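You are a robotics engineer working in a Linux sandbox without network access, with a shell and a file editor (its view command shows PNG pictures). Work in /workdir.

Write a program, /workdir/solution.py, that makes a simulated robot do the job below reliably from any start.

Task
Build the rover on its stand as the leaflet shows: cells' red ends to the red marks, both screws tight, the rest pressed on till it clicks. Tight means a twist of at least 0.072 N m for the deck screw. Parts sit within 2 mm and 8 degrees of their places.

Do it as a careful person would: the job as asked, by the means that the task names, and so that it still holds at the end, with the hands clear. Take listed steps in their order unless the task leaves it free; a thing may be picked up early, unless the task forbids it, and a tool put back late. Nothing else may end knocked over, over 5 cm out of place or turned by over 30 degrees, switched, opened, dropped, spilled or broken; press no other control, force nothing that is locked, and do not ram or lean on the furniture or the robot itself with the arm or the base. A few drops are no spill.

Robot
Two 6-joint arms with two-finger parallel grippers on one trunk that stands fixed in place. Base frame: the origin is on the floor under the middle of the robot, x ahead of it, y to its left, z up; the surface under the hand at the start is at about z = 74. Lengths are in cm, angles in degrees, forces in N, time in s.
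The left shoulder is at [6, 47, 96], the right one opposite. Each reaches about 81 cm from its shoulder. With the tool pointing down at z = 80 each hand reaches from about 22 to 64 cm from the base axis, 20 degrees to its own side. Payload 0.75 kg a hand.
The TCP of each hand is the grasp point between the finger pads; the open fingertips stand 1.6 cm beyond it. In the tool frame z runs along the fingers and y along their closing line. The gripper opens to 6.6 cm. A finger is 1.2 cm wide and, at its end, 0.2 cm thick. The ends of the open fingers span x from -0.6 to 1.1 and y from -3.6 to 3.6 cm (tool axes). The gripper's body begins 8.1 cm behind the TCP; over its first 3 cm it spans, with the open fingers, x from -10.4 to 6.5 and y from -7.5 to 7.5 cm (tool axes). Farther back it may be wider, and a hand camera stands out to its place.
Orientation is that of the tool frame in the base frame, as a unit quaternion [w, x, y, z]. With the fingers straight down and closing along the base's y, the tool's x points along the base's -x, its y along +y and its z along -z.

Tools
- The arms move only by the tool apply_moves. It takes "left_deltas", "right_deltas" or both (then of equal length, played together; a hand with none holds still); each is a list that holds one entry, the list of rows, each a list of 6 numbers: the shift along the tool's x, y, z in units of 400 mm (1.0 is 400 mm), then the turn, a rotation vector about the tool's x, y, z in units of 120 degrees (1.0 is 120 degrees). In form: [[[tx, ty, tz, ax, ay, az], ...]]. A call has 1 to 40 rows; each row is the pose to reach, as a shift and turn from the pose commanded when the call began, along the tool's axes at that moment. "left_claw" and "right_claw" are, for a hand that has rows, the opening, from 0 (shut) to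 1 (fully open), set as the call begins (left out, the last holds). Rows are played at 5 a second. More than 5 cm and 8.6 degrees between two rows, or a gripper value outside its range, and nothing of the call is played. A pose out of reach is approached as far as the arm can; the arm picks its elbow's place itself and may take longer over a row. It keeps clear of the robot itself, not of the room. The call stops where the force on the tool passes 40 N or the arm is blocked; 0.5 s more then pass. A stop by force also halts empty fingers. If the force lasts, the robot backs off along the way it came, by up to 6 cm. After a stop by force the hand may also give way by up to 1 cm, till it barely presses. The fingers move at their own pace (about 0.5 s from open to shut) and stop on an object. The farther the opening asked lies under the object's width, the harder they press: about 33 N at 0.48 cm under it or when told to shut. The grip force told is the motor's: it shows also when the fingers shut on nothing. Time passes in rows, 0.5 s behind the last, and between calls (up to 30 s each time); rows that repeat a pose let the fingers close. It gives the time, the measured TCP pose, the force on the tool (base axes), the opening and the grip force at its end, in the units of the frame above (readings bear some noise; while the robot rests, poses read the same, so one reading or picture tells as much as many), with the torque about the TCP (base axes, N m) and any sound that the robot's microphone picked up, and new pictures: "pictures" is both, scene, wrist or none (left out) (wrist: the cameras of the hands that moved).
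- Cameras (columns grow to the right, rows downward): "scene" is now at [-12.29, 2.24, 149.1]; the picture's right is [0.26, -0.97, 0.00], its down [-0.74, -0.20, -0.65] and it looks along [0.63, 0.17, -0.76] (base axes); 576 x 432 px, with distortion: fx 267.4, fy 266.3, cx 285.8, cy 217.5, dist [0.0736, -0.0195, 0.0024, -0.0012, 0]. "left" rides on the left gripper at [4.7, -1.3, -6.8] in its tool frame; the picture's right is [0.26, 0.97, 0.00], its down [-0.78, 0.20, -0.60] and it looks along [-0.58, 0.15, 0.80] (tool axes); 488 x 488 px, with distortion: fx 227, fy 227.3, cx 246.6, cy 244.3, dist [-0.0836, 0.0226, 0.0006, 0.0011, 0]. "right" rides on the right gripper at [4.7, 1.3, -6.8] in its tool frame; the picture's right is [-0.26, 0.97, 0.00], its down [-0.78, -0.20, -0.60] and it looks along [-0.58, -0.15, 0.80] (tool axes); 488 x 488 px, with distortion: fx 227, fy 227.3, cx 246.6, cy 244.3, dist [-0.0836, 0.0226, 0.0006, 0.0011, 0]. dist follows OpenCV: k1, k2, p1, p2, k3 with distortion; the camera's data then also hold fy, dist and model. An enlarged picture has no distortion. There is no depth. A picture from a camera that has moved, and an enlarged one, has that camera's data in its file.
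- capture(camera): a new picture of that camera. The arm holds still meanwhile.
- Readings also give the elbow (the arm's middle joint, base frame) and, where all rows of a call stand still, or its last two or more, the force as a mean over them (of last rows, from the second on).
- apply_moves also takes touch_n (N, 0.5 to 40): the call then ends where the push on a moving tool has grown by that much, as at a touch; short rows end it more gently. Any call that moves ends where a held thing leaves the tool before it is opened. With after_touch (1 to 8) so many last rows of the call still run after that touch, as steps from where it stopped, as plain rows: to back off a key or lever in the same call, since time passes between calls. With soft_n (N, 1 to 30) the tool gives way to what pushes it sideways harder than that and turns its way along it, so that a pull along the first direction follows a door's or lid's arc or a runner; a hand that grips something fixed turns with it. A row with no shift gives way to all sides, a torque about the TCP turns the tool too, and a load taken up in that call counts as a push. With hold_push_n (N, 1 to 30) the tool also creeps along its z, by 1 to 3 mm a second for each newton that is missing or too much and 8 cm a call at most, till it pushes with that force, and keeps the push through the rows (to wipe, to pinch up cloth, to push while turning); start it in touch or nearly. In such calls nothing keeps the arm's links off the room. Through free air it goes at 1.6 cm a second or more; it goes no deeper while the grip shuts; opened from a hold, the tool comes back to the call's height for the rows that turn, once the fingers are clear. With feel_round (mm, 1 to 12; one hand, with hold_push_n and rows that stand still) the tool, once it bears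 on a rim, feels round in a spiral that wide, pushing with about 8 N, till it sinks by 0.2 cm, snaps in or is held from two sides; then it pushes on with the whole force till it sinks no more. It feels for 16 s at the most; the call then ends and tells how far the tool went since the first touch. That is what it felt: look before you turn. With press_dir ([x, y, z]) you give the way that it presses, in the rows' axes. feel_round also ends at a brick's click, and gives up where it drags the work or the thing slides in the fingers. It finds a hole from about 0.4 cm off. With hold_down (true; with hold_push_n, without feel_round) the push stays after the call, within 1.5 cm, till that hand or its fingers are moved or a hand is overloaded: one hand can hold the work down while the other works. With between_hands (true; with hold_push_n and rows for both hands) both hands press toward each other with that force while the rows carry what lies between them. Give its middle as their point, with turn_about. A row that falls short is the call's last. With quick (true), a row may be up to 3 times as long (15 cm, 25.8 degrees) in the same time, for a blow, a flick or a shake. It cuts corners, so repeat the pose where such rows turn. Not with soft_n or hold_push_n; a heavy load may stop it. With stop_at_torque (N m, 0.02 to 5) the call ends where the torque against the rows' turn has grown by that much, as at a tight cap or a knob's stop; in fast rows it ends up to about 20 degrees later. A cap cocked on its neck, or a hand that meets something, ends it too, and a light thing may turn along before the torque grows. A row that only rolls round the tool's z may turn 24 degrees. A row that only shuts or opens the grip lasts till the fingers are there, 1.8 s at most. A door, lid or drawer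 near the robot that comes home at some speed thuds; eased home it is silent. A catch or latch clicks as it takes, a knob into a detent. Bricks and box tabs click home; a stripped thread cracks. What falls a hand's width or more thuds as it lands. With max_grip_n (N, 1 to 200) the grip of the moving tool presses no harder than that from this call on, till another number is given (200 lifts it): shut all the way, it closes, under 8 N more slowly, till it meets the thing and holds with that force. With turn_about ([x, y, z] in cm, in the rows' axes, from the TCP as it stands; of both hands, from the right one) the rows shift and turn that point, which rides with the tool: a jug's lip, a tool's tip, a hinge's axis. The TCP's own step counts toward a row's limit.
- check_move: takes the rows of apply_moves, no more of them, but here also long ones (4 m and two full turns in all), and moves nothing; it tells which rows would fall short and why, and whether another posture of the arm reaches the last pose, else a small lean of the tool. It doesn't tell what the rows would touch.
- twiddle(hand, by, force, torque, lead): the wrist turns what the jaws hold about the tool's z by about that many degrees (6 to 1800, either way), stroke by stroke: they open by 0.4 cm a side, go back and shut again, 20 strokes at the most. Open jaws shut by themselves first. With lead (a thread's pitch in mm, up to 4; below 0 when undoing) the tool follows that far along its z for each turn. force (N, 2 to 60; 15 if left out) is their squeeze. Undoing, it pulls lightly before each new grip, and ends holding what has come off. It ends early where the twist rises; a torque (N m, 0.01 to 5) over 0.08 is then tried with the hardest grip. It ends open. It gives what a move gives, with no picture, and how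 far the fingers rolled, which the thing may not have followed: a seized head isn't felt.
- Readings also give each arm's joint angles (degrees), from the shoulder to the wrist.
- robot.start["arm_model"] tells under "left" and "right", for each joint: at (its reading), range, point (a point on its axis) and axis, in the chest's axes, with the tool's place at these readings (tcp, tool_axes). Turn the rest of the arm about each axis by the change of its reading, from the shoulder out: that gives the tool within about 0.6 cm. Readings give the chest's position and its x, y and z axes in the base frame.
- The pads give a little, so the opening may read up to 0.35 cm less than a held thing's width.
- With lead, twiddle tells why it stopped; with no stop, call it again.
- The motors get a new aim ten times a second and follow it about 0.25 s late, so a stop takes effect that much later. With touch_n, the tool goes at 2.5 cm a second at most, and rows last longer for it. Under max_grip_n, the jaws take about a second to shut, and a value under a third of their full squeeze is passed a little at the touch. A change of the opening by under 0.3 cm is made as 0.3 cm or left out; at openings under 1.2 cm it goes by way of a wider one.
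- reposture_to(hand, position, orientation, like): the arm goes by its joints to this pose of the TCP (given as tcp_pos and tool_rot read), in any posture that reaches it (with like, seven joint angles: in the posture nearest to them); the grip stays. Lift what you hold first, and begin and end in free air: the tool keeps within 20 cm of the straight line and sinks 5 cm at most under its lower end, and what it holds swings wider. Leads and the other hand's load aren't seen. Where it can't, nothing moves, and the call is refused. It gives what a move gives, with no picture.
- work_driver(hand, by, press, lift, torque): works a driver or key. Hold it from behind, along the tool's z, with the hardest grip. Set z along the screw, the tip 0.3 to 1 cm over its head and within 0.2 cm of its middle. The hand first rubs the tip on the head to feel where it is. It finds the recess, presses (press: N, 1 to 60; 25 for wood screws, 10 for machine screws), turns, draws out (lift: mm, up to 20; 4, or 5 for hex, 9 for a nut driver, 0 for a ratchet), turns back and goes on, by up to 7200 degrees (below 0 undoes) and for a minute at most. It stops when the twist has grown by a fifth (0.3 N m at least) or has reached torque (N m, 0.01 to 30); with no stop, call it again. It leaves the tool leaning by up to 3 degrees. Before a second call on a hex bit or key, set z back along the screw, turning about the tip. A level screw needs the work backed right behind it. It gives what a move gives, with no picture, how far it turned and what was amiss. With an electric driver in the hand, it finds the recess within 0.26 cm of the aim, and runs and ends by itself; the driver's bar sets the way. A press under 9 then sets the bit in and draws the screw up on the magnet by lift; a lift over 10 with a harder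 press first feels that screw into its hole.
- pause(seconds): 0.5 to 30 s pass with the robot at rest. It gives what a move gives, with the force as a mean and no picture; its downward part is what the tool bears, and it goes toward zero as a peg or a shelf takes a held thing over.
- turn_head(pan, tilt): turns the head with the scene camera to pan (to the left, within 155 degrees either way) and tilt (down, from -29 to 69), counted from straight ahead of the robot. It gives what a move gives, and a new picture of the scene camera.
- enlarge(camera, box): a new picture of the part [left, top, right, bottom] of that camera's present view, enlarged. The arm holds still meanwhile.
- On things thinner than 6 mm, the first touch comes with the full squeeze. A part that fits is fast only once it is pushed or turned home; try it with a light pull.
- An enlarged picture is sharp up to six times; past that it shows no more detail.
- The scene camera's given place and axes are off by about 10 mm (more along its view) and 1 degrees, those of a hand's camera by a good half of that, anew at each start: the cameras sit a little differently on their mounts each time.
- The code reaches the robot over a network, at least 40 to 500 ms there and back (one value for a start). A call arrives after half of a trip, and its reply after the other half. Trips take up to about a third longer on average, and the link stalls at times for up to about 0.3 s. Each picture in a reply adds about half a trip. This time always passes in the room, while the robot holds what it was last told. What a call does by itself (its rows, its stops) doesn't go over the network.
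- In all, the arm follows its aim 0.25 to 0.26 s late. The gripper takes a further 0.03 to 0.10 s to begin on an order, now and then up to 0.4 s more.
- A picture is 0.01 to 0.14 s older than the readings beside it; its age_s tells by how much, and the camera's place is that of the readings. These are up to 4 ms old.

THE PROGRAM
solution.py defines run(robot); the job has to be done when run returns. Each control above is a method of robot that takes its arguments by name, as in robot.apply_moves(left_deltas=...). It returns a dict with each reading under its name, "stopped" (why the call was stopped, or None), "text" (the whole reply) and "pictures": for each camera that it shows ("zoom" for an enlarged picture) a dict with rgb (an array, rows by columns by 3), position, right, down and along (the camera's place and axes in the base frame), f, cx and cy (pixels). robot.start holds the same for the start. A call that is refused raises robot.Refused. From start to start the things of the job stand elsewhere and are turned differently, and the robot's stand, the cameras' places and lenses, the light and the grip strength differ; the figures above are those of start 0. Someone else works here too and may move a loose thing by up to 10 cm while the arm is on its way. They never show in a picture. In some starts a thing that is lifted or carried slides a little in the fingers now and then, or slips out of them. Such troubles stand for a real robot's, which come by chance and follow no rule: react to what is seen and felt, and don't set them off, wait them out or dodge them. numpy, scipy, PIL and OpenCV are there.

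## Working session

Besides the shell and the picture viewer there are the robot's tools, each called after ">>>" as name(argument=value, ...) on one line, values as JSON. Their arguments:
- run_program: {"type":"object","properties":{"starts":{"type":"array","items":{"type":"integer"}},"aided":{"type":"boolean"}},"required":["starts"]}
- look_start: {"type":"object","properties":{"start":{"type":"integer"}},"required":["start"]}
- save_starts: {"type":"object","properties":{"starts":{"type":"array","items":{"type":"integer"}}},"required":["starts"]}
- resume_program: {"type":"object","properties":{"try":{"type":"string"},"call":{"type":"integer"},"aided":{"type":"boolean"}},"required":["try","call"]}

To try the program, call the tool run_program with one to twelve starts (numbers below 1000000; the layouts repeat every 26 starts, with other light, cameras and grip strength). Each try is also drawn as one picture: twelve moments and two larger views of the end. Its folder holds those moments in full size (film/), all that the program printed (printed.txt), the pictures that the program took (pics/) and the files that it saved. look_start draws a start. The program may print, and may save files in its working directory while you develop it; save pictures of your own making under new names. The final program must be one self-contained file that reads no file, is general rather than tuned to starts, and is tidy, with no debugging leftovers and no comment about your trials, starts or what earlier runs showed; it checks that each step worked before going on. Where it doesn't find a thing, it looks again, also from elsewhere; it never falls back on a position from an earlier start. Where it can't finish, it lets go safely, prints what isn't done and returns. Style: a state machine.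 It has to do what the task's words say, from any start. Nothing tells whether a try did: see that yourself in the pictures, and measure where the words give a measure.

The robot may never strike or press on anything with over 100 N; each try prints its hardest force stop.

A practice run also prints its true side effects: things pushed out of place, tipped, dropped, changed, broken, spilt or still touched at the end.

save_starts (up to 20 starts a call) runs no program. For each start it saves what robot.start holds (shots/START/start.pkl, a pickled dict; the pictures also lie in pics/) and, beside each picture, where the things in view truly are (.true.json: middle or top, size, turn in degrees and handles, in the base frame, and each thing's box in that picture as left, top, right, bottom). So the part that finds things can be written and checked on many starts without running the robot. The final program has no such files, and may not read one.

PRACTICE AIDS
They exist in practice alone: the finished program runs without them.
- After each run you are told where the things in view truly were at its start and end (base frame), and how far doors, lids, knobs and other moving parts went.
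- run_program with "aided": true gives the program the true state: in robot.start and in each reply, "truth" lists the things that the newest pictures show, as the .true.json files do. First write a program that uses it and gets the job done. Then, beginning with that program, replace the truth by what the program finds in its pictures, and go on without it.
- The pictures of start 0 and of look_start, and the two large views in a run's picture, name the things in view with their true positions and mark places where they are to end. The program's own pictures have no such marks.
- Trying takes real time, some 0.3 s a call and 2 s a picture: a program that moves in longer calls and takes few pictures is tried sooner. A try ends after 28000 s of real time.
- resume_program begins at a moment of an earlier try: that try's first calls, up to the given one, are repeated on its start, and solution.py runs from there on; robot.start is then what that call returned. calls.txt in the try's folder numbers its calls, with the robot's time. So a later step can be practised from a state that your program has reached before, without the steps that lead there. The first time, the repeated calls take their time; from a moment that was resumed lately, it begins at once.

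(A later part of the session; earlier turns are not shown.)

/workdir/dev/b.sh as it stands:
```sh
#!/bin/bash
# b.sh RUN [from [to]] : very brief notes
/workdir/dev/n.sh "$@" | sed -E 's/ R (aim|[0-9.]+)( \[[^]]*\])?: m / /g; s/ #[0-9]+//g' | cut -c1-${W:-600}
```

```bash
cd /workdir; cat src/h_job.py
```

```text
# ---------------------------------------------------------------- the job

MEDIUM, CREEP = (1.2, 4.0), (0.3, 2.0)
PUSHES, MOST_FORCE = (8, 13, 16, 20, 24, 27), 35  # N
DRIVING_PUSHES = (4, 8, 12, 12, 12, 12, 15, 15, 15)
STIRS = (0.07, 0.13, 0.19)  # cm
PATIENCE = 10  # failures in a row


class Search:
    """Where, across its way, a fit may really be; every try that catches makes its surroundings less likely."""

    PLACES = np.array(list(itertools.product(np.linspace(-0.4, 0.4, 41), repeat=2)))

    def __init__(self, way, scale=1.0):
        self.across, self.scale = normals(way), scale
        self.chances = (1 + (self.PLACES ** 2).sum(1) / 0.16 ** 2) ** -2

    def best(self):
        return self.scale * self.PLACES[ndimage.gaussian_filter(self.chances.reshape(41, 41), 3).argmax()] @ self.across

    def missed(self, offset):
        self.chances *= 1 - 0.6 * np.exp(-((self.PLACES - self.across @ offset / self.scale) ** 2).sum(1) / 0.16 ** 2)


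class Job:
    """A state machine: each state is a method that does one step, checks it, and gives the next state."""

    def __init__(self, robot):
        self.robot, self.bench, self.todo = robot, Bench(robot), list(SEATS)
        self.arm, self.plan, self.failures, self.shunned = self.bench.arms[0], None, 0, []
        self.last_seen, self.sought, self.undone, self.grip_width = {}, [], [], 0
        self.slack_screws, self.mirages, self.placed = [], [], None
        self.watches, self.rounds, self.retries = 0, 0, 0

    def run(self, state=None):
        state = state or self.survey
        while state:
            try:
                state = state()
            except (Trouble, self.robot.Refused, ValueError, IndexError) as trouble:
                print(f"{state.__name__}: {trouble}")
                self.failures += 1
                state = self.recover if self.failures < PATIENCE + 3 else self.abandon if self.failures < PATIENCE + 5 else None
        self.undone += ["a screw is not tight"] * len(self.slack_screws)
        for line in self.undone + [f"the {seat.kind} is not fitted" for seat in self.todo]:
            print("Not done:", line)

    def use(self, arm):
        """Makes an arm the one at work; the other is parked."""
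        self.bench.park(arm.partner)
        self.arm = arm
        return arm

    def face(self, point, distances):
        """Brings the nearer hand's camera to bear on a point. Gives the arm, or None if neither can do that."""
        bench = self.bench
        for arm in sorted(bench.arms, key=lambda arm: norm(SHOULDER[arm.hand] - point) + 15 * arm.parked):
            if len(bench.viewpoints(arm, point, distances)):
                bench.go_and_face(self.use(arm), point, distances)
                return arm
        return None

    def lose(self, part):
        self.last_seen[part.kind] = part.centre
        self.bench.loose = [other for other in self.bench.loose if other is not part]

    def survey(self):
        bench = self.bench
        for arm in bench.arms:
            bench.park(arm)
        self.robot.turn_head(pan=0, tilt=52)
        view = bench.overview()
        bench.find_station(view)
        bench.survey(view)
        return self.calibrate

    def calibrate(self):
        """Each arm learns its errors from views of its fingers and of the chassis, then checks the parts on its side."""
        bench = self.bench
        for arm in bench.arms:
            self.use(arm)
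            for opening in (FULL_OPENING, 3.5, 2.0):
                arm.set_opening(opening)
                bench.see_fingers(arm)
            arm.set_opening(FULL_OPENING)
            middle = bench.rover[:3, 3]
            bench.go_and_face(arm, middle, (14, 18))
            postures, visited = bench.viewpoints(arm, middle, (9, 13)), []
            for _ in range(10):
                if bench.see_rover(arm):
                    visited.append(arm.joints)
                if len(visited) == 6:
                    break
                apart = np.linalg.norm(postures[:, None] - np.array(visited + [arm.joints]), axis=2).min(1)
                best = (np.minimum(apart, 80) - 0.2 * np.linalg.norm(postures - arm.joints, axis=1)).argmax()
                bench.go(arm, postures[best])
                postures = np.delete(postures, best, 0)
            if len(visited) < 3:
                raise Trouble(f"the {arm.hand} hand's camera does not show the chassis")
            self.inspect([part for part in bench.loose if (part.centre[1] > 0) == (arm.hand == "left")], arm)
        bench.fixtures[:3], bench.calibrated = bench.body(), True
        return self.choose

    def inspect(self, parts, arm=None):
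        """Takes a close look at parts, and strikes off those that aren't there."""
        bench, distances = self.bench, (10, 14, 18)
        while parts := [part for part in parts if not part.inspected and part in bench.loose]:
            part = min(parts, key=lambda part: norm(part.centre - self.arm.tips()[:3, 3]))
            if arm and len(bench.viewpoints(arm, part.centre, distances)):
                bench.go_and_face(arm, part.centre, distances)
            elif arm or not self.face(part.centre, distances):
                self.lose(part)
                continue
            for other in parts:
                x, y, z = apply(inv(self.arm.eye()), other.centre)
                if other is part or (np.hypot(x, y) < 0.7 * z and z < 24):
                    bench.see_part(self.arm, other, 2.5)
            if not part.inspected:
                self.lose(part)

    def later_obstacles(self, part):
        """What will be on the bench when a part's turn comes."""
        bench, kinds = self.bench, [seat.kind for seat in self.todo]
        earlier = self.todo[:kinds.index(part.kind) + kinds.count(part.kind) - 1]
        gone = [other for other in bench.loose if other.kind in kinds[:kinds.index(part.kind)]]
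        return bench.things(gone) + [Thing(seat.kind, bench.rover @ seat.pose) for seat in earlier]

    def choose(self):
        """Decides what comes next: to find a missing part, to shift one that will be hard to get at, or to fit one."""
        self.rounds += 1
        hopeless = self.failures >= PATIENCE or self.rounds > 4 * PATIENCE
        if self.arm.load is self.bench.driver:
            return self.drive if self.slack_screws and self.retries >= 0 and not hopeless else self.return_driver
        if hopeless or not self.todo:
            return self.finish
        if self.placed:
            return self.check
        bench, seat = self.bench, self.todo[0]
        if self.slack_screws and seat.kind != "screw" and self.failures < PATIENCE - 2:
            return self.take_driver
        self.inspect(bench.loose)
        for kind in (other.kind for other in self.todo):
            if bench.missing(kind) > 0 and (kind == seat.kind or kind not in self.sought):
                self.sought.append(kind)
                return self.hunt
        for part in bench.loose:
            if not part.vetted and part.shifts < 2 and part.kind in (other.kind for other in self.todo):
                cost = pick_cost(bench, part, self.later_obstacles(part))
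                if cost > AWKWARD:
                    self.plan = shift_plan(bench, part)
                    if self.plan.cost + 2 < cost:
                        return self.pick
                part.vetted = True
        parts = [part for part in bench.loose if part.kind == seat.kind]
        parts = [part for part in parts if part.perched] or parts
        try:
            self.plan = best_plan(bench, parts, seat, self.shunned)
        except Trouble:
            self.mirages += [parts[0].centre] * (self.failures % 3 > 0)
            self.lose(parts[0])
            raise
        return self.pick

    def hunt(self):
        """Looks for a missing part: where it was last, then from the head, then all over the table with the hands."""
        bench, kind = self.bench, self.sought[-1]

        def confirmed(candidates):
            for part in candidates:
                if any(norm(part.centre - place) < 1.5 for place in self.mirages):
                    continue
                bench.loose.append(part)
                self.inspect([part])
                if part in bench.loose:
                    return True
            return False

        def scan(place):
            arm = self.face(place, (14, 18))
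            if not arm:
                return False
            view = arm.camera.look(arm.eye(), place[None], 11)
            return (confirmed(bench.candidates(view, kind, 2, RESTS[kind], 0.55, arm.fingers()))
                    or confirmed(bench.perched_candidates(view, kind, arm.fingers())))

        def from_the_head():
            for arm in bench.arms:
                bench.park(arm)
            return confirmed(bench.candidates(bench.overview(), kind, 3, RESTS[kind], 0.5))

        last = self.last_seen.get(kind, apply(bench.rover, 10 * EY)) * [1, 1, 0] + (TABLE_TOP + 2) * EZ
        grid = np.array(list(itertools.product(range(26, 72, 14), range(-63, 64, 14), [TABLE_TOP + 1])), float)
        grid = sorted(grid[bench.inside(grid) > -8], key=lambda place: norm(place - last))
        if scan(last) or from_the_head() or any(map(scan, grid)):
            self.sought = [other for other in self.sought if other != kind]
        elif kind == self.todo[0].kind:
            self.mirages = []
            raise Trouble(f"the {kind} is nowhere to be seen")
        return self.choose

    def touch_table(self, tips):
        """Lowers the fingertips from near a pose onto the table, and learns their height from that."""
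        arm = self.arm
        down = shift(0, 0, -over_table(tips, arm.opening)) @ tips
        arm.slide(shift(0, 0, -0.15) @ down, CREEP, free=False)
        arm.push(down, 0 * EZ, -3 * EZ, np.zeros(3), 2)
        note('  touch', over_table(arm.tips(), arm.opening).round(2))
        arm.touches(lambda state: arm.tips(None, state), np.zeros(3), -EZ, over_table(arm.tips(), arm.opening))

    def pick(self):
        bench, plan, arm, part = self.bench, self.plan, self.use(self.plan.arm), self.plan.part
        tips = part.pose @ plan.pick
        self.shunned.append(plan.grasp)
        bench.go(arm, arm.solve(backed(tips, way_in(tips))), plan.opening)
        part.inspected = False
        for share in (0.35, 0):
            if not bench.see_part(arm, part, 0.8) and not part.inspected:
                raise Trouble(f"the {part.kind} is not where it was")
            tips = part.pose @ plan.pick
            arm.slide(backed(tips, share * way_in(tips)), MEDIUM if share else SLOW)
        if norm((tips - arm.tips())[:3, 3]) > 0.9:
            raise Trouble(f"the hand can't get at the {part.kind}")
        arm.settle(tips, (0.1, 1))
        for _ in range(3 if (part.kind == "screw" or not plan.width) and over_table(tips, arm.opening) < 0.4 else 0):
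            self.touch_table(tips)
            bench.see_part(arm, part, 0.5)
            tips = part.pose @ plan.pick
            note('  off', (tips - arm.tips())[:3, 3])
            if abs((tips - arm.tips())[:2, 3] @ unit(tips[:2, 0])) < 0.15:
                break
            arm.slide(shift(0, 0, 0.4) @ arm.tips())
            arm.settle(shift(0, 0, 0.15) @ tips)
        part.inspected = False
        arm.grip()
        if not (-0.4 < arm.opening - plan.width < 0.15 if plan.width else arm.opening > 0.15):
            raise Trouble(f"the grip on the {part.kind} is {arm.opening} cm wide, which doesn't fit")
        self.shunned.pop()
        arm.carry(part, shift(*(inv(arm.tips()) @ tips)[:3, 3] * [1, 0, 1]) @ inv(plan.grasp))
        self.grip_width, self.retries = arm.opening, 1
        bench.loose.remove(part)
        arm.slide(shift(0, 0, 2.5) @ arm.tips(), (0.8, 3))
        return self.carry if plan.width else self.set_down

    def sees_load(self):
        """Finds how the part sits in the fingers, where it may have slid. False if that doesn't show."""
        return any(self.bench.see_load(self.arm, doubts) for doubts in (GRIP_DOUBTS, SLID_DOUBTS))

    def see_load(self):
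        if not self.sees_load():
            raise Trouble(f"the {self.arm.load.kind} can't be made out in the fingers")

    def carry(self):
        """Brings the part over its goal; if the way it is held doesn't allow for that goal, another is planned."""
        bench, arm, seat = self.bench, self.arm, self.todo[0]

        def lead_in():
            return bench.rover[:3, :3] @ seat.way * (seat.stroke + 1.5) if self.plan.direct else -2.5 * EZ

        self.sees_load()
        self.watches = 0
        for _ in range(3):
            tips = self.plan.goal @ inv(arm.held())
            if hand_costs(arm, tips, arm.opening + RELEASE_SLACK, bench.things(), lead_in(), HELD_GIVE, RELEASE_SLACK) == np.inf:
                self.shunned.append(self.plan.grasp)
                self.plan = best_plan(bench, [arm.load], seat, self.shunned)
            if not self.plan.direct:
                return self.set_down
            before = arm.held()
            bench.go(arm, arm.solve(backed(self.plan.goal @ inv(before), lead_in())))
            if not self.sees_load():
                return self.watch
            if path_lengths(np.array([before, arm.held()]), 0.3, 4)[0] < 1:
                return self.insert
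        raise Trouble(f"the {seat.kind} does not stay put in the fingers")

    def release(self, slack):
        """Opens the fingers a little and draws the hand back."""
        arm = self.arm
        arm.relax()
        if arm.shut and arm.opening > 0.2:
            arm.set_opening(arm.opening + slack + 0.1)
        arm.carry(None)
        tips = arm.tips()
        arm.slide(backed(tips, way_in(tips)), MEDIUM)

    def set_down(self):
        """Puts the part down on the table."""
        bench, arm, part, plan = self.bench, self.arm, self.arm.load, self.plan
        bench.go(arm, arm.solve(shift(0, 0, 2.5) @ plan.goal @ inv(arm.held())))
        if plan.width:
            self.sees_load()
        arm.slide(shift(0, 0, -0.05) @ plan.goal @ inv(arm.held()), free=False)
        part.pose = laid(part.kind, arm.tips() @ arm.held())
        part.perched, part.vetted, part.shifts = False, bool(plan.width), part.shifts + (not plan.width)
        bench.loose.append(part)
        self.release(PICK_SLACK)
        bench.see_part(arm, part, 1.5)
        return self.choose

    def look_at_rover(self, arm, points):
        """Finds the rover anew, which may have slid on its stand, in a close view of some points. Gives the view."""
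        bench, view = self.bench, arm.camera.look(arm.eye(), points, 2.5)
        arm.shaken(bench.rover[:3, 3])
        if not bench.see_rover(arm, view) and not bench.see_rover(arm):
            raise Trouble("the rover can't be made out")
        view.eye = arm.eye()
        return view

    def land(self, arm, tips, way):
        """Sets shut fingertips on the rover, from a little way off."""
        self.look_at_rover(arm, apply(self.bench.rover, self.bench.built.hull))
< truncated lines 315-450 >
...m)
            best = (costs + 2 * alike + np.linalg.norm(postures - helper.joints, axis=1) / 300).argmin()
            costs += np.exp(-np.linalg.norm(sights - sights[best], axis=1) / 0.2)
            bench.go(helper, postures[best])
            view = helper.camera.look(helper.eye(), points, 3)
            helper.shaken(bench.rover[:3, 3])
            if bench.see_rover(helper) and bench.see_rover(helper, view):
                view.eye = helper.eye()
                before = arm.tips() @ arm.held()
                seen_from += [unit(sights[best, :2])] if bench.watch_load(arm, view) else []
                note('  watch', len(seen_from), (step_to(before, arm.tips() @ arm.held(), apply(inv(before), middle)).reshape(2, 3) @ bench.rover[:3, :3]).ravel(), sights[best] @ bench.rover[:3, :3])
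            if len(seen_from) == 2:
                break
        return len(seen_from)

    def watch(self):
        """Finds with the other hand's camera where the part really is: its own sees poorly how far off it is."""
        bench, arm, seat, goal = self.bench, self.arm, self.todo[0], self.plan.goal
        self.watches += 1
        arm.slide(backed(goal @ inv(arm.held()), bench.rover[:3, :3] @ seat.way * (seat.stroke + 0.6)))
        self.look_at_rover(arm, apply(goal, arm.load.shape.hull))
        seen = self.sees_load()
        arm.carry(arm.load, arm.held(), WATCH_DOUBTS if seen else np.maximum(WATCH_DOUBTS, SLID_DOUBTS))
        if not self.watch_load(apply(arm.tips() @ arm.held(), arm.load.shape.hull)) and not seen:
            raise Trouble(f"the {seat.kind} can't be made out in the fingers")
        self.ease_off()
        return self.insert

    def shows_in_place(self, part):
        """Whether the camera of the hand at work shows a part at the next seat."""
        bench, goal = self.bench, self.bench.rover @ self.todo[0].pose
        view = self.look_at_rover(self.arm, apply(goal, part.shape.hull))
        fit = locate(view, part.shape, [goal], 0.7, (0.15, 0.15, 0.15, 3, 3, 3),
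                     bench.hiding(self.arm) + drawn(bench.things([part])))
        note('  check', fit and (round(fit.score, 2), log6(inv(goal) @ fit.pose)))
        if not fit or fit.score < 0.45:
            return False
        moved_by = np.linalg.norm(apply(fit.pose, part.shape.hull) - apply(goal, part.shape.hull), axis=1)
        return moved_by.mean() < 0.3 or path_lengths(np.array([goal, fit.pose]), 0.45, max(8, 14 / part.shape.radius))[0] < 1

    def check(self):
        """Looks whether the part that was put in is in its place; if that doesn't show, looks again from elsewhere."""
        part = self.placed
        if norm(self.arm.tips()[:3, 3] - part.centre) > 11 or not self.shows_in_place(part):
            self.ease_off()
            if not self.face(part.centre, (9, 12)) or not self.shows_in_place(part):
                self.placed, part.inspected = None, False
                raise Trouble(f"the {part.kind} is not in its place")
        return self.poke if self.todo[0].clicks else self.advance

    def press_home(self, seat):
        """Presses on a part that is in its seat with shut fingertips. True if it clicks."""
        bench, way = self.bench, self.bench.rover[:3, :3] @ seat.way
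        for spot in seat.pokes:
            self.ease_off()
            spot = apply(bench.rover @ seat.pose, np.array(spot))
            arm, tips = poking_pose(bench, seat, spot)
            if arm:
                bench.go(self.use(arm), arm.solve(backed(tips, 2 * way)), seat.span)
                if seat.tips_rover:
                    self.steady(tips, spot, seat.burden)
                arm.heard = ""
                self.land(arm, backed(tips, 0.15 * way) if seat.span else tips, way)
                if seat.span:
                    arm.settle(backed(tips, 0.15 * way), (0.045, 0.5))
                    arm.set_opening(0)
                self.poking = tips
                self.press(seat, tips, apply(inv(tips), spot))
                arm.relax()
                arm.set_opening(seat.span)
                arm.slide(backed(tips, 2.5 * way), MEDIUM)
                if "snap" in arm.heard:
                    return True
        return False

    def poke(self):
        """Presses the part home; if it won't click, it is taken out and put in anew."""
        seat = self.todo[0]
        if not self.press_home(seat):
            if self.failures < PATIENCE // 2:
                self.shunned.append(self.plan.grasp)
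                self.placed.inspected, self.placed = False, None
                raise Trouble(f"the {seat.kind} has not clicked")
            self.undone.append(f"the {seat.kind} has not clicked")
        return self.advance

    def mend(self):
        """Presses the nearest part home again, as something has popped out of its catch."""
        fitted = [seat for seat in SEATS if seat.clicks and seat not in self.todo]
        seat = min(fitted, key=lambda seat: norm((seat.pose - self.todo[0].pose)[:3, 3]), default=None)
        if seat and not self.press_home(seat):
            self.undone.append(f"the {seat.kind} may have come loose")
        return self.check

    def advance(self):
        seat = self.todo.pop(0)
        self.bench.loose.remove(self.placed)
        self.bench.add_to_rover(Thing(seat.kind, self.bench.rover @ seat.pose))
        self.slack_screws += self.bench.fitted[-1:] if seat.kind == "screw" else []
        self.failures, self.rounds, self.shunned, self.placed = 0, 0, [], None
        self.ease_off()
        return self.choose

    def take_driver(self):
        """Takes the driver out of its holder."""
        bench, driver = self.bench, self.bench.driver
        arm = self.face(driver.centre, (16, 20))
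        if not arm or not bench.see_part(arm, driver, 2.5):
            raise Trouble("the driver is not where it was")
        bench.see_part(arm, bench.holder, 1.0)
        arm, grasp = driver_grasp(bench, [screw.pose[:3, 3] for screw in self.slack_screws])
        tips = driver.pose @ grasp
        bench.go(self.use(arm), arm.solve(backed(tips, 2 * way_in(tips))), FULL_OPENING)
        for share in (1, 0):
            if not bench.see_part(arm, driver, 1.0):
                raise Trouble("the driver is not where it was")
            bench.see_part(arm, bench.holder, 1.0)
            tips = driver.pose @ grasp
            arm.slide(backed(tips, share * way_in(tips)), MEDIUM)
        arm.settle(tips, (0.1, 1))
        arm.set_opening(0)
        if abs(arm.opening - DRIVER_WIDTH) > 0.4:
            raise Trouble(f"the grip on the driver is {arm.opening} cm wide, which doesn't fit")
        arm.carry(driver, inv(grasp))
        arm.weight, self.grip_width, self.retries = DRIVER_WEIGHT, arm.opening, 2
        bench.fixtures.remove(driver)
        arm.slide(shift(0, 0, DRIVER_LIFT) @ arm.tips(), (0.8, 3))
        return self.choose

    def see_driver(self):
        """Finds how the driver sits in the fingers."""
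        self.see_load()
        self.arm.carry(self.arm.load, self.arm.held(), GRIP_DOUBTS)
        self.bench.see_bit(self.arm)

    def draw_bit(self, rise):
        """Draws the bit up out of a screw's head; while it is wedged there, wriggles it under a light pull."""
        arm, start = self.arm, self.arm.tips()
        arm.relax()
        for radius in 2 * STIRS:
            arm.stir(shift(0, 0, 0.2) @ start, arm.held()[:3, 3], radius * normals(EZ), 8 * radius * EZ, 5 * EZ)
            note('  draw', radius, (arm.tips() - start)[:3, 3], arm.force)
            if (arm.tips() - start)[2, 3] > 0.3:
                break
        arm.slide(shift(0, 0, rise) @ start, free=False)
        note('  drawn', rise, (arm.tips() - start)[:3, 3], arm.force)

    def drive(self):
        """Sets the bit in a screw's head and presses, which starts the driver, till its clutch clicks."""
        bench, arm, screw = self.bench, self.arm, self.slack_screws[0]
        head = apply(screw.pose, 0.41 * EZ)
        self.see_driver()
        goal, cost = driving_pose(bench, arm, inv(arm.held()), head, arm.joints)
        if cost == np.inf:
            self.retries = 0
            raise Trouble("the driver, as it is held, can't be brought to the screw")

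        def tips(height):
            return shift(*aside + height * EZ) @ goal @ inv(arm.held())

        def height():
            return (arm.tips() @ arm.held())[2, 3] - head[2]

        aside = bench.random.normal(0, 0.04 * self.failures, 3) * [1, 1, 0]
        bench.go(arm, arm.solve(tips(1.3)))
        arm.shaken(bench.rover[:3, 3])
        bench.see_rover(arm)
        self.see_driver()
        arm.settle(tips(1.0), (0.15, 0.7))
        self.watch_load(np.array([head, head + 3 * EZ]))
        self.steady(tips(-0.9), head, -13 * EZ)
        arm.settle(tips(0.35), (0.05, 0.5))
        arm.heard = ""
        try:
            arm.slide(tips(-0.6 if screw.driven else -0.2), CREEP, free=False)
            for before, force in zip((0,) + DRIVING_PUSHES, DRIVING_PUSHES):
                clicked = "click" in arm.heard
                arm.push(tips(np.clip(height(), -1.0, 0)), -before * EZ, -force * EZ, arm.held()[:3, 3])
                report(self, force, goal)
                if clicked:
                    break
        finally:
            screw.driven |= height() < -0.5
            if "click" in arm.heard and height() < -0.1:
                screw.pose = shift(0, 0, -SCREW_RISE) @ screw.pose
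                self.slack_screws.remove(screw)
                self.failures, self.retries = 0, 2
        self.draw_bit(1.3 - height())
        self.ease_off()
        if screw in self.slack_screws:
            raise Trouble("the driver has not tightened the screw")
        return self.choose

    def return_driver(self):
        """Stands the driver back in its holder."""
        bench, arm, driver, holder = self.bench, self.arm, self.bench.driver, self.bench.holder
        depth = holder.shape.high[2] - IN_HOLDER[2, 3]

        def look():
            self.see_driver()
            bench.see_part(arm, holder, 1.0)
            goal[:3, 3] = (holder.pose @ IN_HOLDER)[:3, 3]

        goal = driver.pose.copy()
        self.see_driver()
        bench.go(arm, arm.solve(shift(0, 0, depth + 1.5) @ goal @ inv(arm.held())))
        look()
        if next(self.lower(goal, -EZ, depth, look, Search(-EZ, 2.5), 10), None) is None:
            raise Trouble("the driver does not go into its holder")
        arm.weight = 0.0
        self.release(FULL_OPENING)
        bench.fixtures.append(driver)
        if not bench.see_part(arm, driver, 1.0):
            self.undone.append("the driver does not seem to stand in its holder")
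        return self.choose

    def recover(self):
        """Gets the arms into a known state, clear of things."""
        bench, arm = self.bench, self.arm
        for some in bench.arms:
            if some is arm or not some.in_step:
                with contextlib.suppress(self.robot.Refused):
                    some.renew_aim()
        if arm.load and arm.opening < max(self.grip_width - 0.6, 0.12):
            arm.load.pose = arm.tips() @ arm.held()
            self.lose(arm.load)
            arm.carry(None)
        if arm.load is bench.driver and norm((arm.tips() @ arm.held() - bench.rover)[:3, 3]) < 9:
            self.draw_bit(2.2)
        elif arm.load and bench.room(arm, arm.joints) < 0.5:
            arm.slide(shift(0, 0, 2) @ arm.tips())
        elif not arm.load and bench.fitted and bench.room(arm, arm.joints) < 1.5:
            self.release(PICK_SLACK)
        self.ease_off()
        if bench.askew is not None and self.failures < PATIENCE:
            return self.reseat
        self.retries -= 1
        if arm.load and arm.load is not bench.driver:
            if self.plan.width and self.retries >= 0 and self.failures < PATIENCE:
                return self.carry
            self.shunned.append(inv(arm.held()))
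            self.plan = Shift(bench, arm.load, arm)
            if self.plan.cost < np.inf:
                return self.set_down
            raise Trouble(f"there is no place to put the {arm.load.kind} down")
        return self.choose if bench.calibrated or self.failures >= PATIENCE else self.survey

    def reseat(self):
        """Drags the rover off the fence of its stand, on which it has come to ride."""
        bench, tipped, self.bench.askew = self.bench, self.bench.askew, None
        self.retries += 1
        homes = holding_spots(bench)
        downhill, spots = unit(tipped[:3, 2] * [1, 1, 0]), apply(tipped @ inv(bench.rover), homes)
        ways = (homes - spots) * [1, 1, 0] + 0.35 * downhill
        if self.arm.load:
            bench.go(self.arm, self.arm.solve(shift(0, 0, 4) @ self.arm.tips()))
        else:
            bench.park(self.arm)
        things = bench.things() + obstacles(self.arm, self.arm.joints) * bool(self.arm.load)
        _, arm, tips, best = pressing_pose([arm for arm in bench.arms if not arm.load], homes,
                                           0.3 * (spots.mean(0) - spots) @ downhill - 3 * np.linalg.norm(ways, axis=1), -EZ, things)
        if not arm:
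            raise Trouble("there is no way to set the rover straight")
        tips = shift(*spots[best] - homes[best]) @ tips
        bench.go(arm, arm.solve(backed(tips, -2 * EZ)), 0)
        arm.settle(backed(tips, -0.8 * EZ), (0.1, 1))
        arm.slide(tips, CREEP, free=False)
        arm.push(tips, 0 * EZ, -7 * EZ, np.zeros(3))
        goal, way = shift(*ways[best]) @ arm.tips(), unit(ways[best])
        for pull in (3, 6, 9, 12):
            arm.slide(goal, CREEP, free=False, yields=arm.yielding(arm.joints, pull * way - 7 * EZ))
            note('  drag', (arm.tips() - tips)[:3, 3], ways[best], downhill, apply(inv(bench.rover), tips[:3, 3]), log6(inv(bench.rover) @ tipped))
            if (goal - arm.tips())[:3, 3] @ way < 0.1:
                break
        arm.relax()
        arm.slide(shift(0, 0, 2) @ arm.tips(), MEDIUM)
        self.look_at_rover(arm, apply(bench.rover, bench.built.hull))
        return self.recover

    def finish(self):
        """Makes sure that the rover sits straight on its stand, and takes the hands away."""
        bench = self.bench
        if self.failures < PATIENCE and self.face(bench.rover[:3, 3], (16, 20)):
            self.look_at_rover(self.arm, apply(bench.rover, bench.built.hull))
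        for arm in bench.arms:
            bench.park(arm)

    def abandon(self):
        """The last resort: lowers the load onto whatever lies below it, and lets go."""
        arm = self.arm
        if arm.load:
            arm.renew_aim()
            below = np.array([shift(0, 0, -drop) @ arm.tips() for drop in np.arange(0, 50, 0.2)])
            joints = arm.solve(below)
            free = (joint_margin(joints) > 0) & (self.bench.room(arm, np.nan_to_num(joints)) > 0)
            arm.slide(below[free.argmin()], MEDIUM, free=False)
            self.release(FULL_OPENING)
        return self.finish


def run(robot):
    Job(robot).run()
```

```bash
cd /workdir; sed -n 313,452p src/h_job.py; cat dev/ck.py; W=400 dev/b.sh 052_start14 | sed -n 1,400p | grep -n "cell\|bumper" | head -30
```

```text
        """Sets shut fingertips on the rover, from a little way off."""
        self.look_at_rover(arm, apply(self.bench.rover, self.bench.built.hull))
        arm.settle(backed(tips, 0.8 * way), (0.1, 1))
        arm.slide(tips, CREEP, free=False)

    def steady(self, tips, place, force):
        """Has the other hand hold the rover down, which would tip on its stand when pressed at a place. True if it does."""
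        bench, arm, helper = self.bench, self.arm, self.arm.partner
        hold, firmness = holding_pose(bench, arm, [arm.tips(), tips], arm.opening + RELEASE_SLACK, place, force)
        note('  hold', round(firmness), firmness and apply(inv(bench.rover), hold[:3, 3]), firmness and round(angle_between(hold[:3, 2], -EZ)))
        if hold is None or self.failures >= 6:
            return False
        bench.go(helper, helper.solve(backed(hold, -2 * EZ)), 0)
        self.land(helper, hold, -EZ)
        helper.bear_down(hold, firmness)
        return True

    def lift_off(self):
        """Lifts the hand that held the rover down."""
        helper = self.arm.partner
        if not helper.parked and self.bench.room(helper, helper.joints) < 1:
            helper.relax()
            helper.slide(shift(0, 0, 2) @ helper.tips(), MEDIUM)

    def ease_off(self):
        self.lift_off()
        self.bench.park(self.arm.partner)

    def press(self, seat, tips, point, play=np.inf):
        """Pushes harder and harder on a point of the fingertips' frame, and rocks the part, till there is a sound.

        The push leans against any drift to the side. False if a light one leaves the point short by more than some play."""
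        arm, rover = self.arm, self.bench.rover[:3, :3]
        way, pivot, start = rover @ seat.way, apply(tips, point), apply(arm.tips(), point)
        force = PUSHES[0] * rover @ seat.thrust
        arm.push(tips, 0 * force, force, point)
        report(self, PUSHES[0])
        if "snap" not in arm.heard and (pivot - apply(arm.tips(), point)) @ way > play:
            return False
        felt = 0
        for size in PUSHES[1:]:
            size = size if felt < MOST_FORCE - 5 else force @ way
            for rock in [0 * EZ] + (seat.rocks(size) + [0 * EZ] if size > PUSHES[1] else []):
                drift, felt = apply(arm.tips(), point) - start, max(felt, norm(arm.force))
                if "snap" in arm.heard or "pop" in arm.heard or norm(drift) > 0.7 or felt > MOST_FORCE:
                    return True
                before, force = force, size * rover @ seat.thrust - np.clip(20 * (drift - way * (drift @ way)), -4, 4)
                arm.push(nudged(tips, pivot, np.r_[0, 0, 0, rover @ rock]), before, force, point, 2 if rock.any() else 4)
                if "snap" in arm.heard or not rock.any(): report(self, size)
            felt = max(felt, norm(arm.force))
        return True

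    def lower(self, goal, way, stroke, look, search, tries):
        """Lowers the load along a way into a fit. Where it catches, stirs it round; then lifts it, looks and tries again.

        Yields the pose meant for the fingertips whenever the load seems to have gone in."""
        arm, kind = self.arm, self.arm.load.kind
        middle = arm.load.shape.bounds.mean((0, 1)) * (kind != "driver")

        def tips(short):
            return shift(*aside - way * short) @ goal @ inv(arm.held())

        def carried(state):
            return arm.tips(None, state) @ arm.held(state)

        def offset():
            return apply(carried(arm.state), middle) - apply(goal, middle)

        def gap():
            return -offset() @ way * ("snap" not in arm.heard)

        def advance(short):
            arm.slide(tips(short), CREEP, free=False)
            if not short and kind not in ("screw", "cell"):
                arm.push(tips(0), way * 0, way * 3, apply(arm.held(), middle), 2)
            report(self, round(short, 2), goal)

        stages = [(stroke - past, stroke - past + lag) for past, lag in ((0.45, 0.25), (1.2, 0.5)) if stroke > past + 0.1]
        stages.append((0, max(0.25, 0.12 * stroke)))
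        for _ in range(tries):
            aside, stirs = search.best(), [] if kind in ("screw", "driver") else list(STIRS)
            search.missed(aside)
            arm.slide(tips(stroke + 0.35))
            look()
            arm.settle(tips(stroke + 0.3), (0.045, 0.5))
            report(self, f'aim {(100 * self.bench.rover[:3, :3].T @ aside).round().astype(int)}', goal)
            for short, caught in stages:
                advance(short)
                while (before := gap()) > caught and stirs:
                    radius = stirs.pop(0)
                    arm.stir(tips(before), apply(arm.held(), middle), radius * normals(way), 10 * radius * way, 3 * way)
                    report(self, f'stir{radius}', goal)
                    if gap() < before - 0.15:
                        aside = offset() - way * (offset() @ way)
                        advance(short)
                if gap() > caught:
                    break
            else:
                yield tips(0)
            left = gap()
            arm.relax()
            if abs(left - stroke) < 0.3:
                arm.touches(carried, middle, way, left - stroke)
            arm.slide(shift(*way * (gap() - stroke - 0.4)) @ arm.tips())

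    def insert(self):
        """Brings the part into its seat, presses it home if it is one that clicks, and lets go."""
        bench, arm, part, seat, goal = self.bench, self.arm, self.arm.load, self.todo[0], self.plan.goal
        look = functools.partial(self.look_at_rover, arm, apply(goal, part.shape.hull))
        self.look_at_rover(arm, apply(bench.rover, bench.built.hull))
        firm = not seat.tips_rover or self.steady(goal @ inv(arm.held()), apply(goal, seat.spot), seat.burden)
        arm.heard = ""
        for tips in self.lower(goal, bench.rover[:3, :3] @ seat.way, seat.stroke, look,
                               Search(bench.rover[:3, :3] @ seat.way), 2 + self.watches):
            if seat.span or not (seat.clicks and firm) or self.press(seat, tips, apply(arm.held(), seat.spot), 0.2):
                break
        else:
            if self.watches < 2:
                return self.watch
            self.retries = 0
            raise Trouble(f"the {part.kind} does not go into its place")
        part.pose, part.perched, self.placed = bench.rover @ seat.pose, True, part
        bench.loose.append(part)
        self.release(RELEASE_SLACK)
        if arm.heard.rfind("snap") > arm.heard.rfind("pop"):
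            return self.advance
        return self.mend if "pop" in arm.heard and "snap" not in arm.heard else self.check

    def watch_load(self, points):
        """Has the other hand's camera look at some points of the load from two sides. Gives from how many it saw them."""
        bench, arm, helper, middle = self.bench, self.arm, self.arm.partner, points.mean(0)
        self.lift_off()
        postures = bench.viewpoints(helper, middle, (5, 8, 11), (20, 40, 55, 70))
        sights, seen_from = unit((helper.tips(postures) @ helper.mount)[:, :3, 3] - middle), []
        in_the_way = gaps(obstacles(arm, arm.joints)[:1] + bench.fitted, middle + np.arange(2, 14.0)[:, None, None] * sights)
        costs = 3 * abs(sights[:, 2] - 0.5) + 2 * ramp(0.3 - in_the_way).sum(0) + 0.3 * bench.random.random(len(postures))
        for _ in range(min(4, len(postures))):
            alike = sum(abs(unit(sights[:, :2]) @ side) for side in seen_from)
            best = (costs + 2 * alike + np.linalg.norm(postures - helper.joints, axis=1) / 300).argmin()
            costs += np.exp(-np.linalg.norm(sights - sights[best], axis=1) / 0.2)
# exec'd helper: load a checkpoint offline
import os,sys,glob
_cwd=os.getcwd(); os.makedirs('/tmp/w',exist_ok=True); os.chdir('/tmp/w')
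exec(''.join(open(f).read() for f in sorted(glob.glob('/workdir/src/*.py')))+open('/workdir/dev/hook.py').read())
os.chdir(_cwd); print=_print
def load(run,t):
    fs=sorted(glob.glob(f'/workdir/runs/{run}*/ck_*.pkl'),key=lambda f:abs(float(f.split('ck_')[1][:-4])-t))
    job=Up(open(fs[0],'rb')).load()[0]; job.bench.arms[1].partner,job.bench.arms[0].partner=job.bench.arms; JOB[0]=job; QUIET[0]=True; return job
8:pick t718 cell left cost .7 cell tilt 7>0 w1.85 at [32 20 75];insert t745 cell; [-2 3 72] .4; [-5 -5 -1] .4; check ((.94), ([.01, .09, -.14, 3.46, .68, .14]));CK332;
9:pick t763 cell left cost 5.0 cell tilt 23>0 w1.85 at [65 34 75];insert t786 cell; [-6 -4 45] .4; [9 8 -9] .1; check ((.9), ([-.07, .04, -.08, -.27, -.29, .01]));CK355;
10:pick t804 bumper left cost 2.0 bumper tilt 10>10 w2.28 at [40 34 75];insert t832 bumper; !! ("the rover can't be made out");insert t841 bumper; !! ("the rover can't be made out"); > 380 stopped in row 13 (left hand): the force on the tool passed its limit at 40 N (the readings are from after the stop); the c; !! ('the left arm was stopped: stopped in row 13 (left hand): the force on the tool passe
11:hunt t869 bumper;CK394;
12:pick t875 bumper right cost .6 direct False bumper tilt 0>0 wNone at [32 -2 75]; !! ('the bumper is not where it was');CK398;
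13:pick t891 bumper right cost .6 direct False bumper tilt 0>0 wNone at [31 -3 75]; !! ("the hand can't get at the bumper");CK408;
14:pick t906 bumper right cost .6 direct False bumper tilt 0>0 wNone at [31 -3 75]; !! ('the bumper is not where it was');CK411;
15:pick t919 bumper right cost .6 direct False bumper tilt 0>0 wNone at [31 -0 75]; !! ('the bumper is not where it was');CK416;
16:pick t927 bumper right cost .6 direct False bumper tilt 0>0 wNone at [31 -1 75]; !! ('the bumper is not where it was');CK421;
17:pick t936 bumper left cost .6 direct False bumper tilt 0>0 wNone at [31 -1 75]; !! ("the hand can't get at the bumper");CK432;
18:pick t958 bumper left cost .6 direct False bumper tilt 0>0 wNone at [31 -1 75]; !! ('the bumper is not where it was');CK435;finish t963 bumper;
```

```bash
cd /workdir; cat src/e_arm.py
```

```text
# ---------------------------------------------------------------- cameras and arms

class Trouble(Exception):
    """A step did not work out."""


def camera_pose(picture):
    return pose(np.c_[picture["right"], picture["down"], picture["along"]], picture["position"])


class Camera:
    def __init__(self, robot, name):
        first = robot.start["pictures"][name]
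        self.robot, self.name, self.tint = robot, name, table_tint(first["rgb"])
        self.size, self.focal = np.array(first["rgb"].shape[1::-1]), first["f"]
        self.centre, self.bulge = np.array([first["cx"], first["cy"]]), first.get("dist", (0, 0))

    def enlarged(self, slopes):
        """An enlarged picture that holds the rays (x, y, 1) with these slopes."""
        slopes = np.clip(slopes, -1.3, 1.3)
        r2 = (slopes ** 2).sum(1, keepdims=True)
        pixels = slopes * (1 + self.bulge[0] * r2 + self.bulge[1] * r2 ** 2) * self.focal + self.centre
        low, high = np.clip(pixels.min(0), 0, self.size), np.clip(pixels.max(0), 0, self.size)
        half = self.size / 2 * np.clip(((high - low) / self.size).max(), 1 / 6, 0.96)
        middle = np.clip((low + high) / 2, half, self.size - half)
        window = [int(round(v)) for v in np.r_[middle - half, middle + half]]
        return self.robot.enlarge(camera=self.name, box=window)["pictures"]["zoom"]

    def look(self, eye, points, margin):
        """A view of points, with a margin (cm) round them."""
        seen = apply(inv(eye), points)
        depth = np.maximum(seen[:, 2:], 0.5)
        picture = self.enlarged(np.vstack([(seen[:, :2] + m) / depth for m in (-margin, margin)]))
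        return View(balanced(picture["rgb"], self.tint), picture["f"], (picture["cx"] - 0.5, picture["cy"] - 0.5), eye)


FULL_OPENING = 6.6
TIPS = shift(0.3, 0, 1.7)  # the frame of the fingertips in that of the tool
STIFFNESS = np.radians([185.0, 200, 325, 63, 70, 20])  # N m a degree
HAND_MIDDLE = np.array([0, 0, -10.0])
FAST, SLOW, STIRRING = (4.0, 7.0), (0.5, 2.0), (0.07, 0.7)  # cm and degrees a row

# What is learnt about an arm from pictures: where its base stands, the zeros of its joints, how the camera sits,
# what is left over at the present place, and how the load sits in the fingers.
BASE, ZEROS, MOUNT, LOCAL, GRIP = (np.arange(6) + 6 * k for k in range(5))
DOUBTS = np.array([(1.3, 1.3, 0.3, 0.3, 0.3, 0.8), (0.7, 0.4, 0.4, 3.5, 1.5, 2.2), (0.35, 0.35, 0.6, 0.5, 0.6, 0.6),
                   (0.025, 0.025, 0.025, 0.08, 0.08, 0.08), (0, 0, 0, 0, 0, 0)])

# How far the motors stop short of their aims: by a bias and a band of friction, both growing with the hand's lever.
BIAS, BIAS_RATE = np.array([(0, 0.13, -0.31, 0, 0, 0), (0, 3.17, 0, 4.6, 2.5, 0)])
BAND, BAND_RATE = np.array([(0.14, 0.33, 0.33, 0.14, 0.15, 0.16), (0, 1.58, 0, 0, 0, 0)])
SCATTER = np.array([0.15, 0.25, 0.3, 0.45, 0.4, 0.45])

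# Spheres that cover the hand, in the frame of the fingertips. Those of the fingers, mostly mere points, move with them.
HAND_SPHERES = np.array([(x, y, -10.2, 1.35) for y in np.linspace(-6.8, 6.8, 7)
                         for x in (-2.9 + 0.03 * y * y, 1.5 - 0.013 * y * y)]
                        + [(-1.5, 0, -13.4, 3.3), (-5.6, 0, -13.9, 2.4), (-8.3, 0, -13.3, 2.6), (0, 0, -18, 3.6)]
                        + [(x, y, z, 1.3) for x, z in ((-10.4, -12.1), (-10.6, -13.2), (4.8, -9.7)) for y in (-1.3, 1.3)])
FINGER_SPHERES = np.array([(x, y, -back, 0) for back in (0, 0.4, 0.9, 1.5, 2.2, 3, 4)
                           for x in np.linspace(-0.5 - 0.365 * back, 0.5 + 0.195 * back, 3 if back < 2 else 4)
                           for y in (0.103 * back, 0.143 + 0.448 * back)]
                          + [(x, y, -back, 1.1) for xs, y, back in (((-1.4, 1.0), 1.6, 5.2), ((-1.8, 1.5), 1.9, 6.6),
                                                                    ((-1.3, 1.1), 1.9, 8.3)) for x in xs])


def hand_spheres(tips, opening):
    """Centres (..., n, 3) and radii of the spheres of a hand at poses (..., 4, 4) of its fingertips."""
    local = np.vstack([HAND_SPHERES, FINGER_SPHERES, FINGER_SPHERES * [1, -1, 1, 1]])
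    sides = np.repeat([0, 0.5, -0.5], [len(HAND_SPHERES), len(FINGER_SPHERES), len(FINGER_SPHERES)])
    centres = local[:, :3] + (np.asarray(opening)[..., None] * sides)[..., None] * EY
    return centres @ np.swapaxes(tips[..., :3, :3], -1, -2) + tips[..., None, :3, 3], local[:, 3]


class Arm:
    """One arm. Its joints are the motors' angles; its poses are those of the true fingertips on the bench."""

    def __init__(self, robot, hand):
        self.robot, self.hand, self.camera = robot, hand, Camera(robot, hand)
        self.state, self.doubt = np.zeros(DOUBTS.size), np.diag(DOUBTS.ravel() ** 2)
        self.bias, self.band, self.weight = BIAS.copy(), BAND.copy(), 0.0
        self.joints, self.load, self.seat, self.in_step, self.parked = None, None, np.eye(4), False, False
        self.shut, self.heard, self.partner = False, "", None
        self.read(robot.start)
        self.aim = self.reading
        self.mount = inv(self.reading @ TIPS) @ camera_pose(robot.start["pictures"][hand])

    def read(self, reply):
        w, x, y, z = reply[self.hand + "_tool_rot"]
        self.reading = pose(Rotation.from_quat([x, y, z, w]).as_matrix(), reply[self.hand + "_tcp_pos"])
        self.opening, self.heard = reply[self.hand + "_gripper_width"], self.heard + str(reply.get("heard") or "")
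        self.force, self.squeeze = np.array(reply[self.hand + "_wrist_force"]), reply[self.hand + "_gripper_force"]
        rough = np.delete(reply[self.hand + "_joint angles"], 2).astype(float)
        weights = 1 / np.repeat([0.012, 0.06], 3)
        slopes = rates(functools.partial(forward, self.hand), rough, np.zeros(3)) * weights[:, None]
        left_over = step_to(forward(self.hand, rough), self.reading, np.zeros(3)) * weights
        joints = rough + np.linalg.solve(slopes.T @ slopes + np.eye(6) / 0.03 ** 2, slopes.T @ left_over)
        if self.joints is not None:
            self.forget(np.exp(-norm(joints - self.joints) / 60))
        self.joints = joints

    def forget(self, kept):
        """What was left over at one place holds less at another."""
        fade = np.ones(len(self.state))
        fade[LOCAL] = kept
        self.state = self.state * fade
        self.doubt = self.doubt * np.outer(fade, fade) + np.diag(DOUBTS.ravel() ** 2 * (1 - fade ** 2))

    def shaken(self, point, far=1.0):
        """The work, to which the arm's base is reckoned, may have slid about a point; by how far, in mm."""
        arm = SHOULDER[self.hand] - point
        ways = np.array([(0.1, 0, 0, 0, 0, 0), (0, 0.1, 0, 0, 0, 0), np.r_[np.radians(np.cross(EZ, arm)), EZ] * 0.6])
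        self.doubt[np.ix_(BASE, BASE)] += far ** 2 * ways.T @ ways

    def carry(self, load, seat=np.eye(4), doubts=np.zeros(6)):
        """Notes what the fingers hold, where, and how well that is known."""
        self.load, self.seat = load, seat
        self.state[GRIP] = self.doubt[GRIP] = self.doubt[:, GRIP] = 0
        self.doubt[GRIP, GRIP] = np.square(doubts)

    def base(self, state):
        return nudged(np.eye(4), SHOULDER[self.hand], state[BASE])

    def tips(self, joints=None, state=None):
        joints, state = self.joints if joints is None else joints, self.state if state is None else state
        return self.base(state) @ forward(self.hand, joints + state[ZEROS]) @ TIPS @ exp6(state[LOCAL])

    def solve(self, tips):
        """The joints for poses of the fingertips; NaN out of reach."""
        return inverse(self.hand, inv(self.base(self.state)) @ tips @ inv(TIPS @ exp6(self.state[LOCAL]))) - self.state[ZEROS]

    def lens(self, state):
        return self.mount @ exp6(state[MOUNT])

    def eye(self, state=None):
        state = self.state if state is None else state
        return self.tips(None, state) @ self.lens(state)

    def held(self, state=None):
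        """The pose of the load in the frame of the fingertips."""
        return nudged(self.seat, np.zeros(3), (self.state if state is None else state)[GRIP])

    def spread(self, predict, point):
        slopes = rates(predict, self.state, point)
        return slopes @ self.doubt @ slopes.T

    def learn(self, predict, seen, information, point, floor=(0.01, 0.1)):
        """Takes in that a pose, which depends on the state, was seen."""
        slopes = rates(predict, self.state, point)
        noise = np.linalg.inv(information + 1e-4 * np.eye(6)) + np.diag(np.repeat(floor, 3) ** 2)
        gain = np.linalg.solve(slopes @ self.doubt @ slopes.T + noise, slopes @ self.doubt).T
        self.state = self.state + gain @ step_to(predict(self.state), seen, point)
        self.doubt = self.doubt - gain @ slopes @ self.doubt

    def touches(self, predict, point, way, short):
        """Takes in that a point of a pose has met something, though it seemed to be short of it along a way."""
        seen = predict(self.state)
        information = np.zeros((6, 6))
        information[:3, :3] = np.outer(way, way) / 0.04 ** 2
        self.learn(predict, shift(*way * short) @ seen, information, point)

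    def fingers(self):
        """The fingers as (shape, pose) pairs."""
        return [(Shape(solids), self.tips()) for solids in finger_solids(self.opening)]

    def hiding(self):
        """The fingers and their load as (shape, pose) pairs."""
        return self.fingers() + ([(self.load.shape, self.tips() @ self.held())] if self.load else [])

    def spheres(self, joints, opening=None, loaded=True):
        """Centres (..., n, 3) and radii of spheres that cover the arm and its load."""
        tips, (elbow, wrist) = self.tips(joints), links(self.hand, joints)[:2]
        centres, radii = hand_spheres(tips, self.opening if opening is None else opening)
        limbs = [wrist + (elbow - wrist) * share for share in np.linspace(0, 1, 7)]
        limbs += [elbow + (SHOULDER[self.hand] - elbow) * share for share in (0.17, 0.34)]
        load = apply(self.held(), self.load.shape.hull) if self.load and loaded else np.zeros((0, 3))
        load = load @ np.swapaxes(tips[..., :3, :3], -1, -2) + tips[..., None, :3, 3]
        return (np.concatenate([centres, np.stack(limbs, -2), load], -2),
                np.r_[radii, np.full(len(limbs), 4.0), np.zeros(load.shape[-2])])

    def yielding(self, joints, force, point=np.zeros(3)):
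        """How far the aims have to lie beyond the joints to give a force at a point of the fingertips' frame."""
        return joint_torques(self.hand, joints, apply(TIPS, point), force) / STIFFNESS

    def aims(self, joints, ways):
        """The aims that bring the motors to these joints as they turn these ways."""
        lever = joint_torques(self.hand, joints, HAND_MIDDLE, EZ)
        return (joints + self.bias + BIAS_RATE * lever + (self.band + BAND_RATE * abs(lever)) * ways
                + self.yielding(joints, self.weight * EZ))

    def note_lags(self, aim, ways, travel):
        """Learns from where the motors came to rest after a move through free air."""
        miss = aim - self.aims(self.joints, ways)
        if abs(miss).max() > 4:
            self.in_step = False
            raise Trouble(f"the {self.hand} arm did not get where it was sent")
        usual = np.clip(miss, -SCATTER, SCATTER)
        self.bias += (0.8 * (miss - usual) + (0.15 if travel > 5 else 0.3) * usual) * abs(ways)
        self.band = np.clip(self.band + 0.05 * usual * ways, 0.6 * BAND, 1.5 * BAND)

    def play(self, aims, opening=None, **options):
        """Sends tool poses as rows."""
        steps = np.concatenate([self.aim[None], aims])
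        parts = np.ceil(path_lengths(steps, 4.9, 8.4) + 1e-6).astype(int)
        aims = np.concatenate([between(a, b, n + 1)[1:] for a, b, n in zip(steps, steps[1:], parts)])
        if opening is not None:
            self.shut = opening == 0
            options[self.hand + "_claw"] = float(np.clip(opening / FULL_OPENING, 0, 1))
        for some in np.array_split(aims, -(-len(aims) // 40)):
            rows = [(log6(inv(self.aim) @ t) / np.repeat([40, 120], 3)).tolist() for t in some]
            reply = self.robot.apply_moves(**{self.hand + "_deltas": [rows]}, **options)
            self.read(reply)
            self.partner.read(reply)
            self.aim = some[-1]
            if reply["stopped"]:
                for arm in (self, self.partner):
                    arm.aim, arm.in_step = arm.idle_aim(), False
                raise Trouble(f"the {self.hand} arm was stopped: {reply['stopped']}")

    def paced(self, path, pace):
        """Joints for the rows along a path, with a gentle start and end."""
        lengths = np.maximum(path_lengths(forward(self.hand, path), *pace), abs(np.diff(path, axis=0)).max(1) / 10)
        along = np.r_[0, np.cumsum(lengths + 1e-9)]
        marks = along[-1] - np.array([0.5, 0.15, 0])
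        if marks[0] > 0.6:
            marks = np.r_[np.linspace(0.4, marks[0], int(np.ceil(marks[0] - 0.4)) + 1)[:-1], marks]
        return np.transpose([np.interp(marks[marks > 0], along, column) for column in path.T])

    def follow(self, paths, pace=FAST, opening=None, free=True, yields=0):
        """Moves along paths of joints, making up for the motors' friction."""
        before = self.joints
        rows = np.vstack([self.paced(path, pace) for path in paths])
        ways = np.tanh(np.diff(np.vstack([before, rows]), axis=0) / 0.004)
        aims = self.aims(np.vstack([before, rows, rows[[-1, -1]]]), np.vstack([0.7 * ways[0], ways, ways[[-1, -1]]]))
        self.play(forward(self.hand, aims + yields), opening)
        if free:
            steady = ways[-1] * (ways[-3:] * ways[-1] > 0.8).all(0)
            self.note_lags(aims[-1], steady, norm(self.joints - before))

    def line(self, goal, start=None):
        """The joints on the straight way of the fingertips to a pose."""
        start = self.tips() if start is None else start
        path = self.solve(between(start, goal, int(path_lengths(np.array([start, goal]), 0.5, 2)[0]) + 3))
        if joint_margin(path).min() < -2:
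            raise Trouble(f"the {self.hand} arm can't reach")
        return path

    def slide(self, goal, pace=SLOW, **options):
        self.follow([self.line(goal)], pace, **options)

    def settle(self, goal, within=(0.06, 0.5)):
        """Brings the fingertips to a pose close by, until the motors read it."""
        for _ in range(4):
            if path_lengths(np.array([self.tips(), goal]), *within)[0] < 1:
                return
            self.slide(goal)
        if norm((self.tips() - goal)[:3, 3]) > 0.6:
            self.in_step = False
            raise Trouble(f"something blocks the {self.hand} arm")

    def push(self, goal, first, last, point, rows=4):
        """With the fingertips held up near a pose, changes the force that a point of their frame gives."""
        joints = self.solve(goal)
        yields = self.yielding(joints, np.linspace(first, last, rows + 1)[[*range(1, rows + 1), -1]], point)
        self.play(forward(self.hand, self.aims(joints, np.tanh(yields / 0.2)) + yields))

    def bear_down(self, goal, force):
        """Presses the fingertips down near a pose, and leaves it to the joints' friction to keep part of that up."""
        self.push(goal, 0 * EZ, -force * EZ, np.zeros(3))
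        joints = self.solve(goal)
        self.play(forward(self.hand, self.aims(joints, np.zeros(6)) + self.yielding(joints, -force * EZ))[None])

    def stir(self, middle, point, across, twist, force):
        """Moves a point of the fingertips' frame once round an ellipse and twists to and fro, while it gives a force."""
        angles = np.linspace(0, 2 * np.pi, 17)
        steps = np.c_[np.c_[np.cos(angles), np.sin(angles)] @ across, np.outer(np.sin(2 * angles), twist)]
        path = self.solve(np.array([nudged(middle, apply(middle, point), step) for step in steps]))
        self.follow([np.vstack([self.joints, path])], STIRRING, free=False, yields=self.yielding(self.joints, force, point))

    def idle_aim(self):
        return forward(self.hand, self.aims(self.joints, np.zeros(6)))

    def relax(self):
        """Takes back any push."""
        self.play(np.array([self.idle_aim()] * 2))

    def set_opening(self, opening, **options):
        self.play(np.array([self.aim] * 4), opening, **options)

    def grip(self):
        """Shuts the fingers softly, so that nothing is flicked away, and then firmly: on thin things, from a little way off."""
        for force in (6, 200):
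            self.set_opening(0, max_grip_n=force)
        if self.squeeze < 15:
            self.set_opening(self.opening + 0.35)
            self.set_opening(0)

    def renew_aim(self):
        """Gives the arm an aim that is known outright: to stay where it is."""
        self.bias = BIAS.copy()
        aim = self.idle_aim()
        x, y, z, w = Rotation.from_matrix(aim[:3, :3]).as_quat().tolist()
        self.read(self.robot.reposture_to(hand=self.hand, position=aim[:3, 3].tolist(), orientation=[w, x, y, z],
                                          like=np.insert(self.joints, 2, 0).tolist()))
        self.aim, self.in_step = aim, True
```

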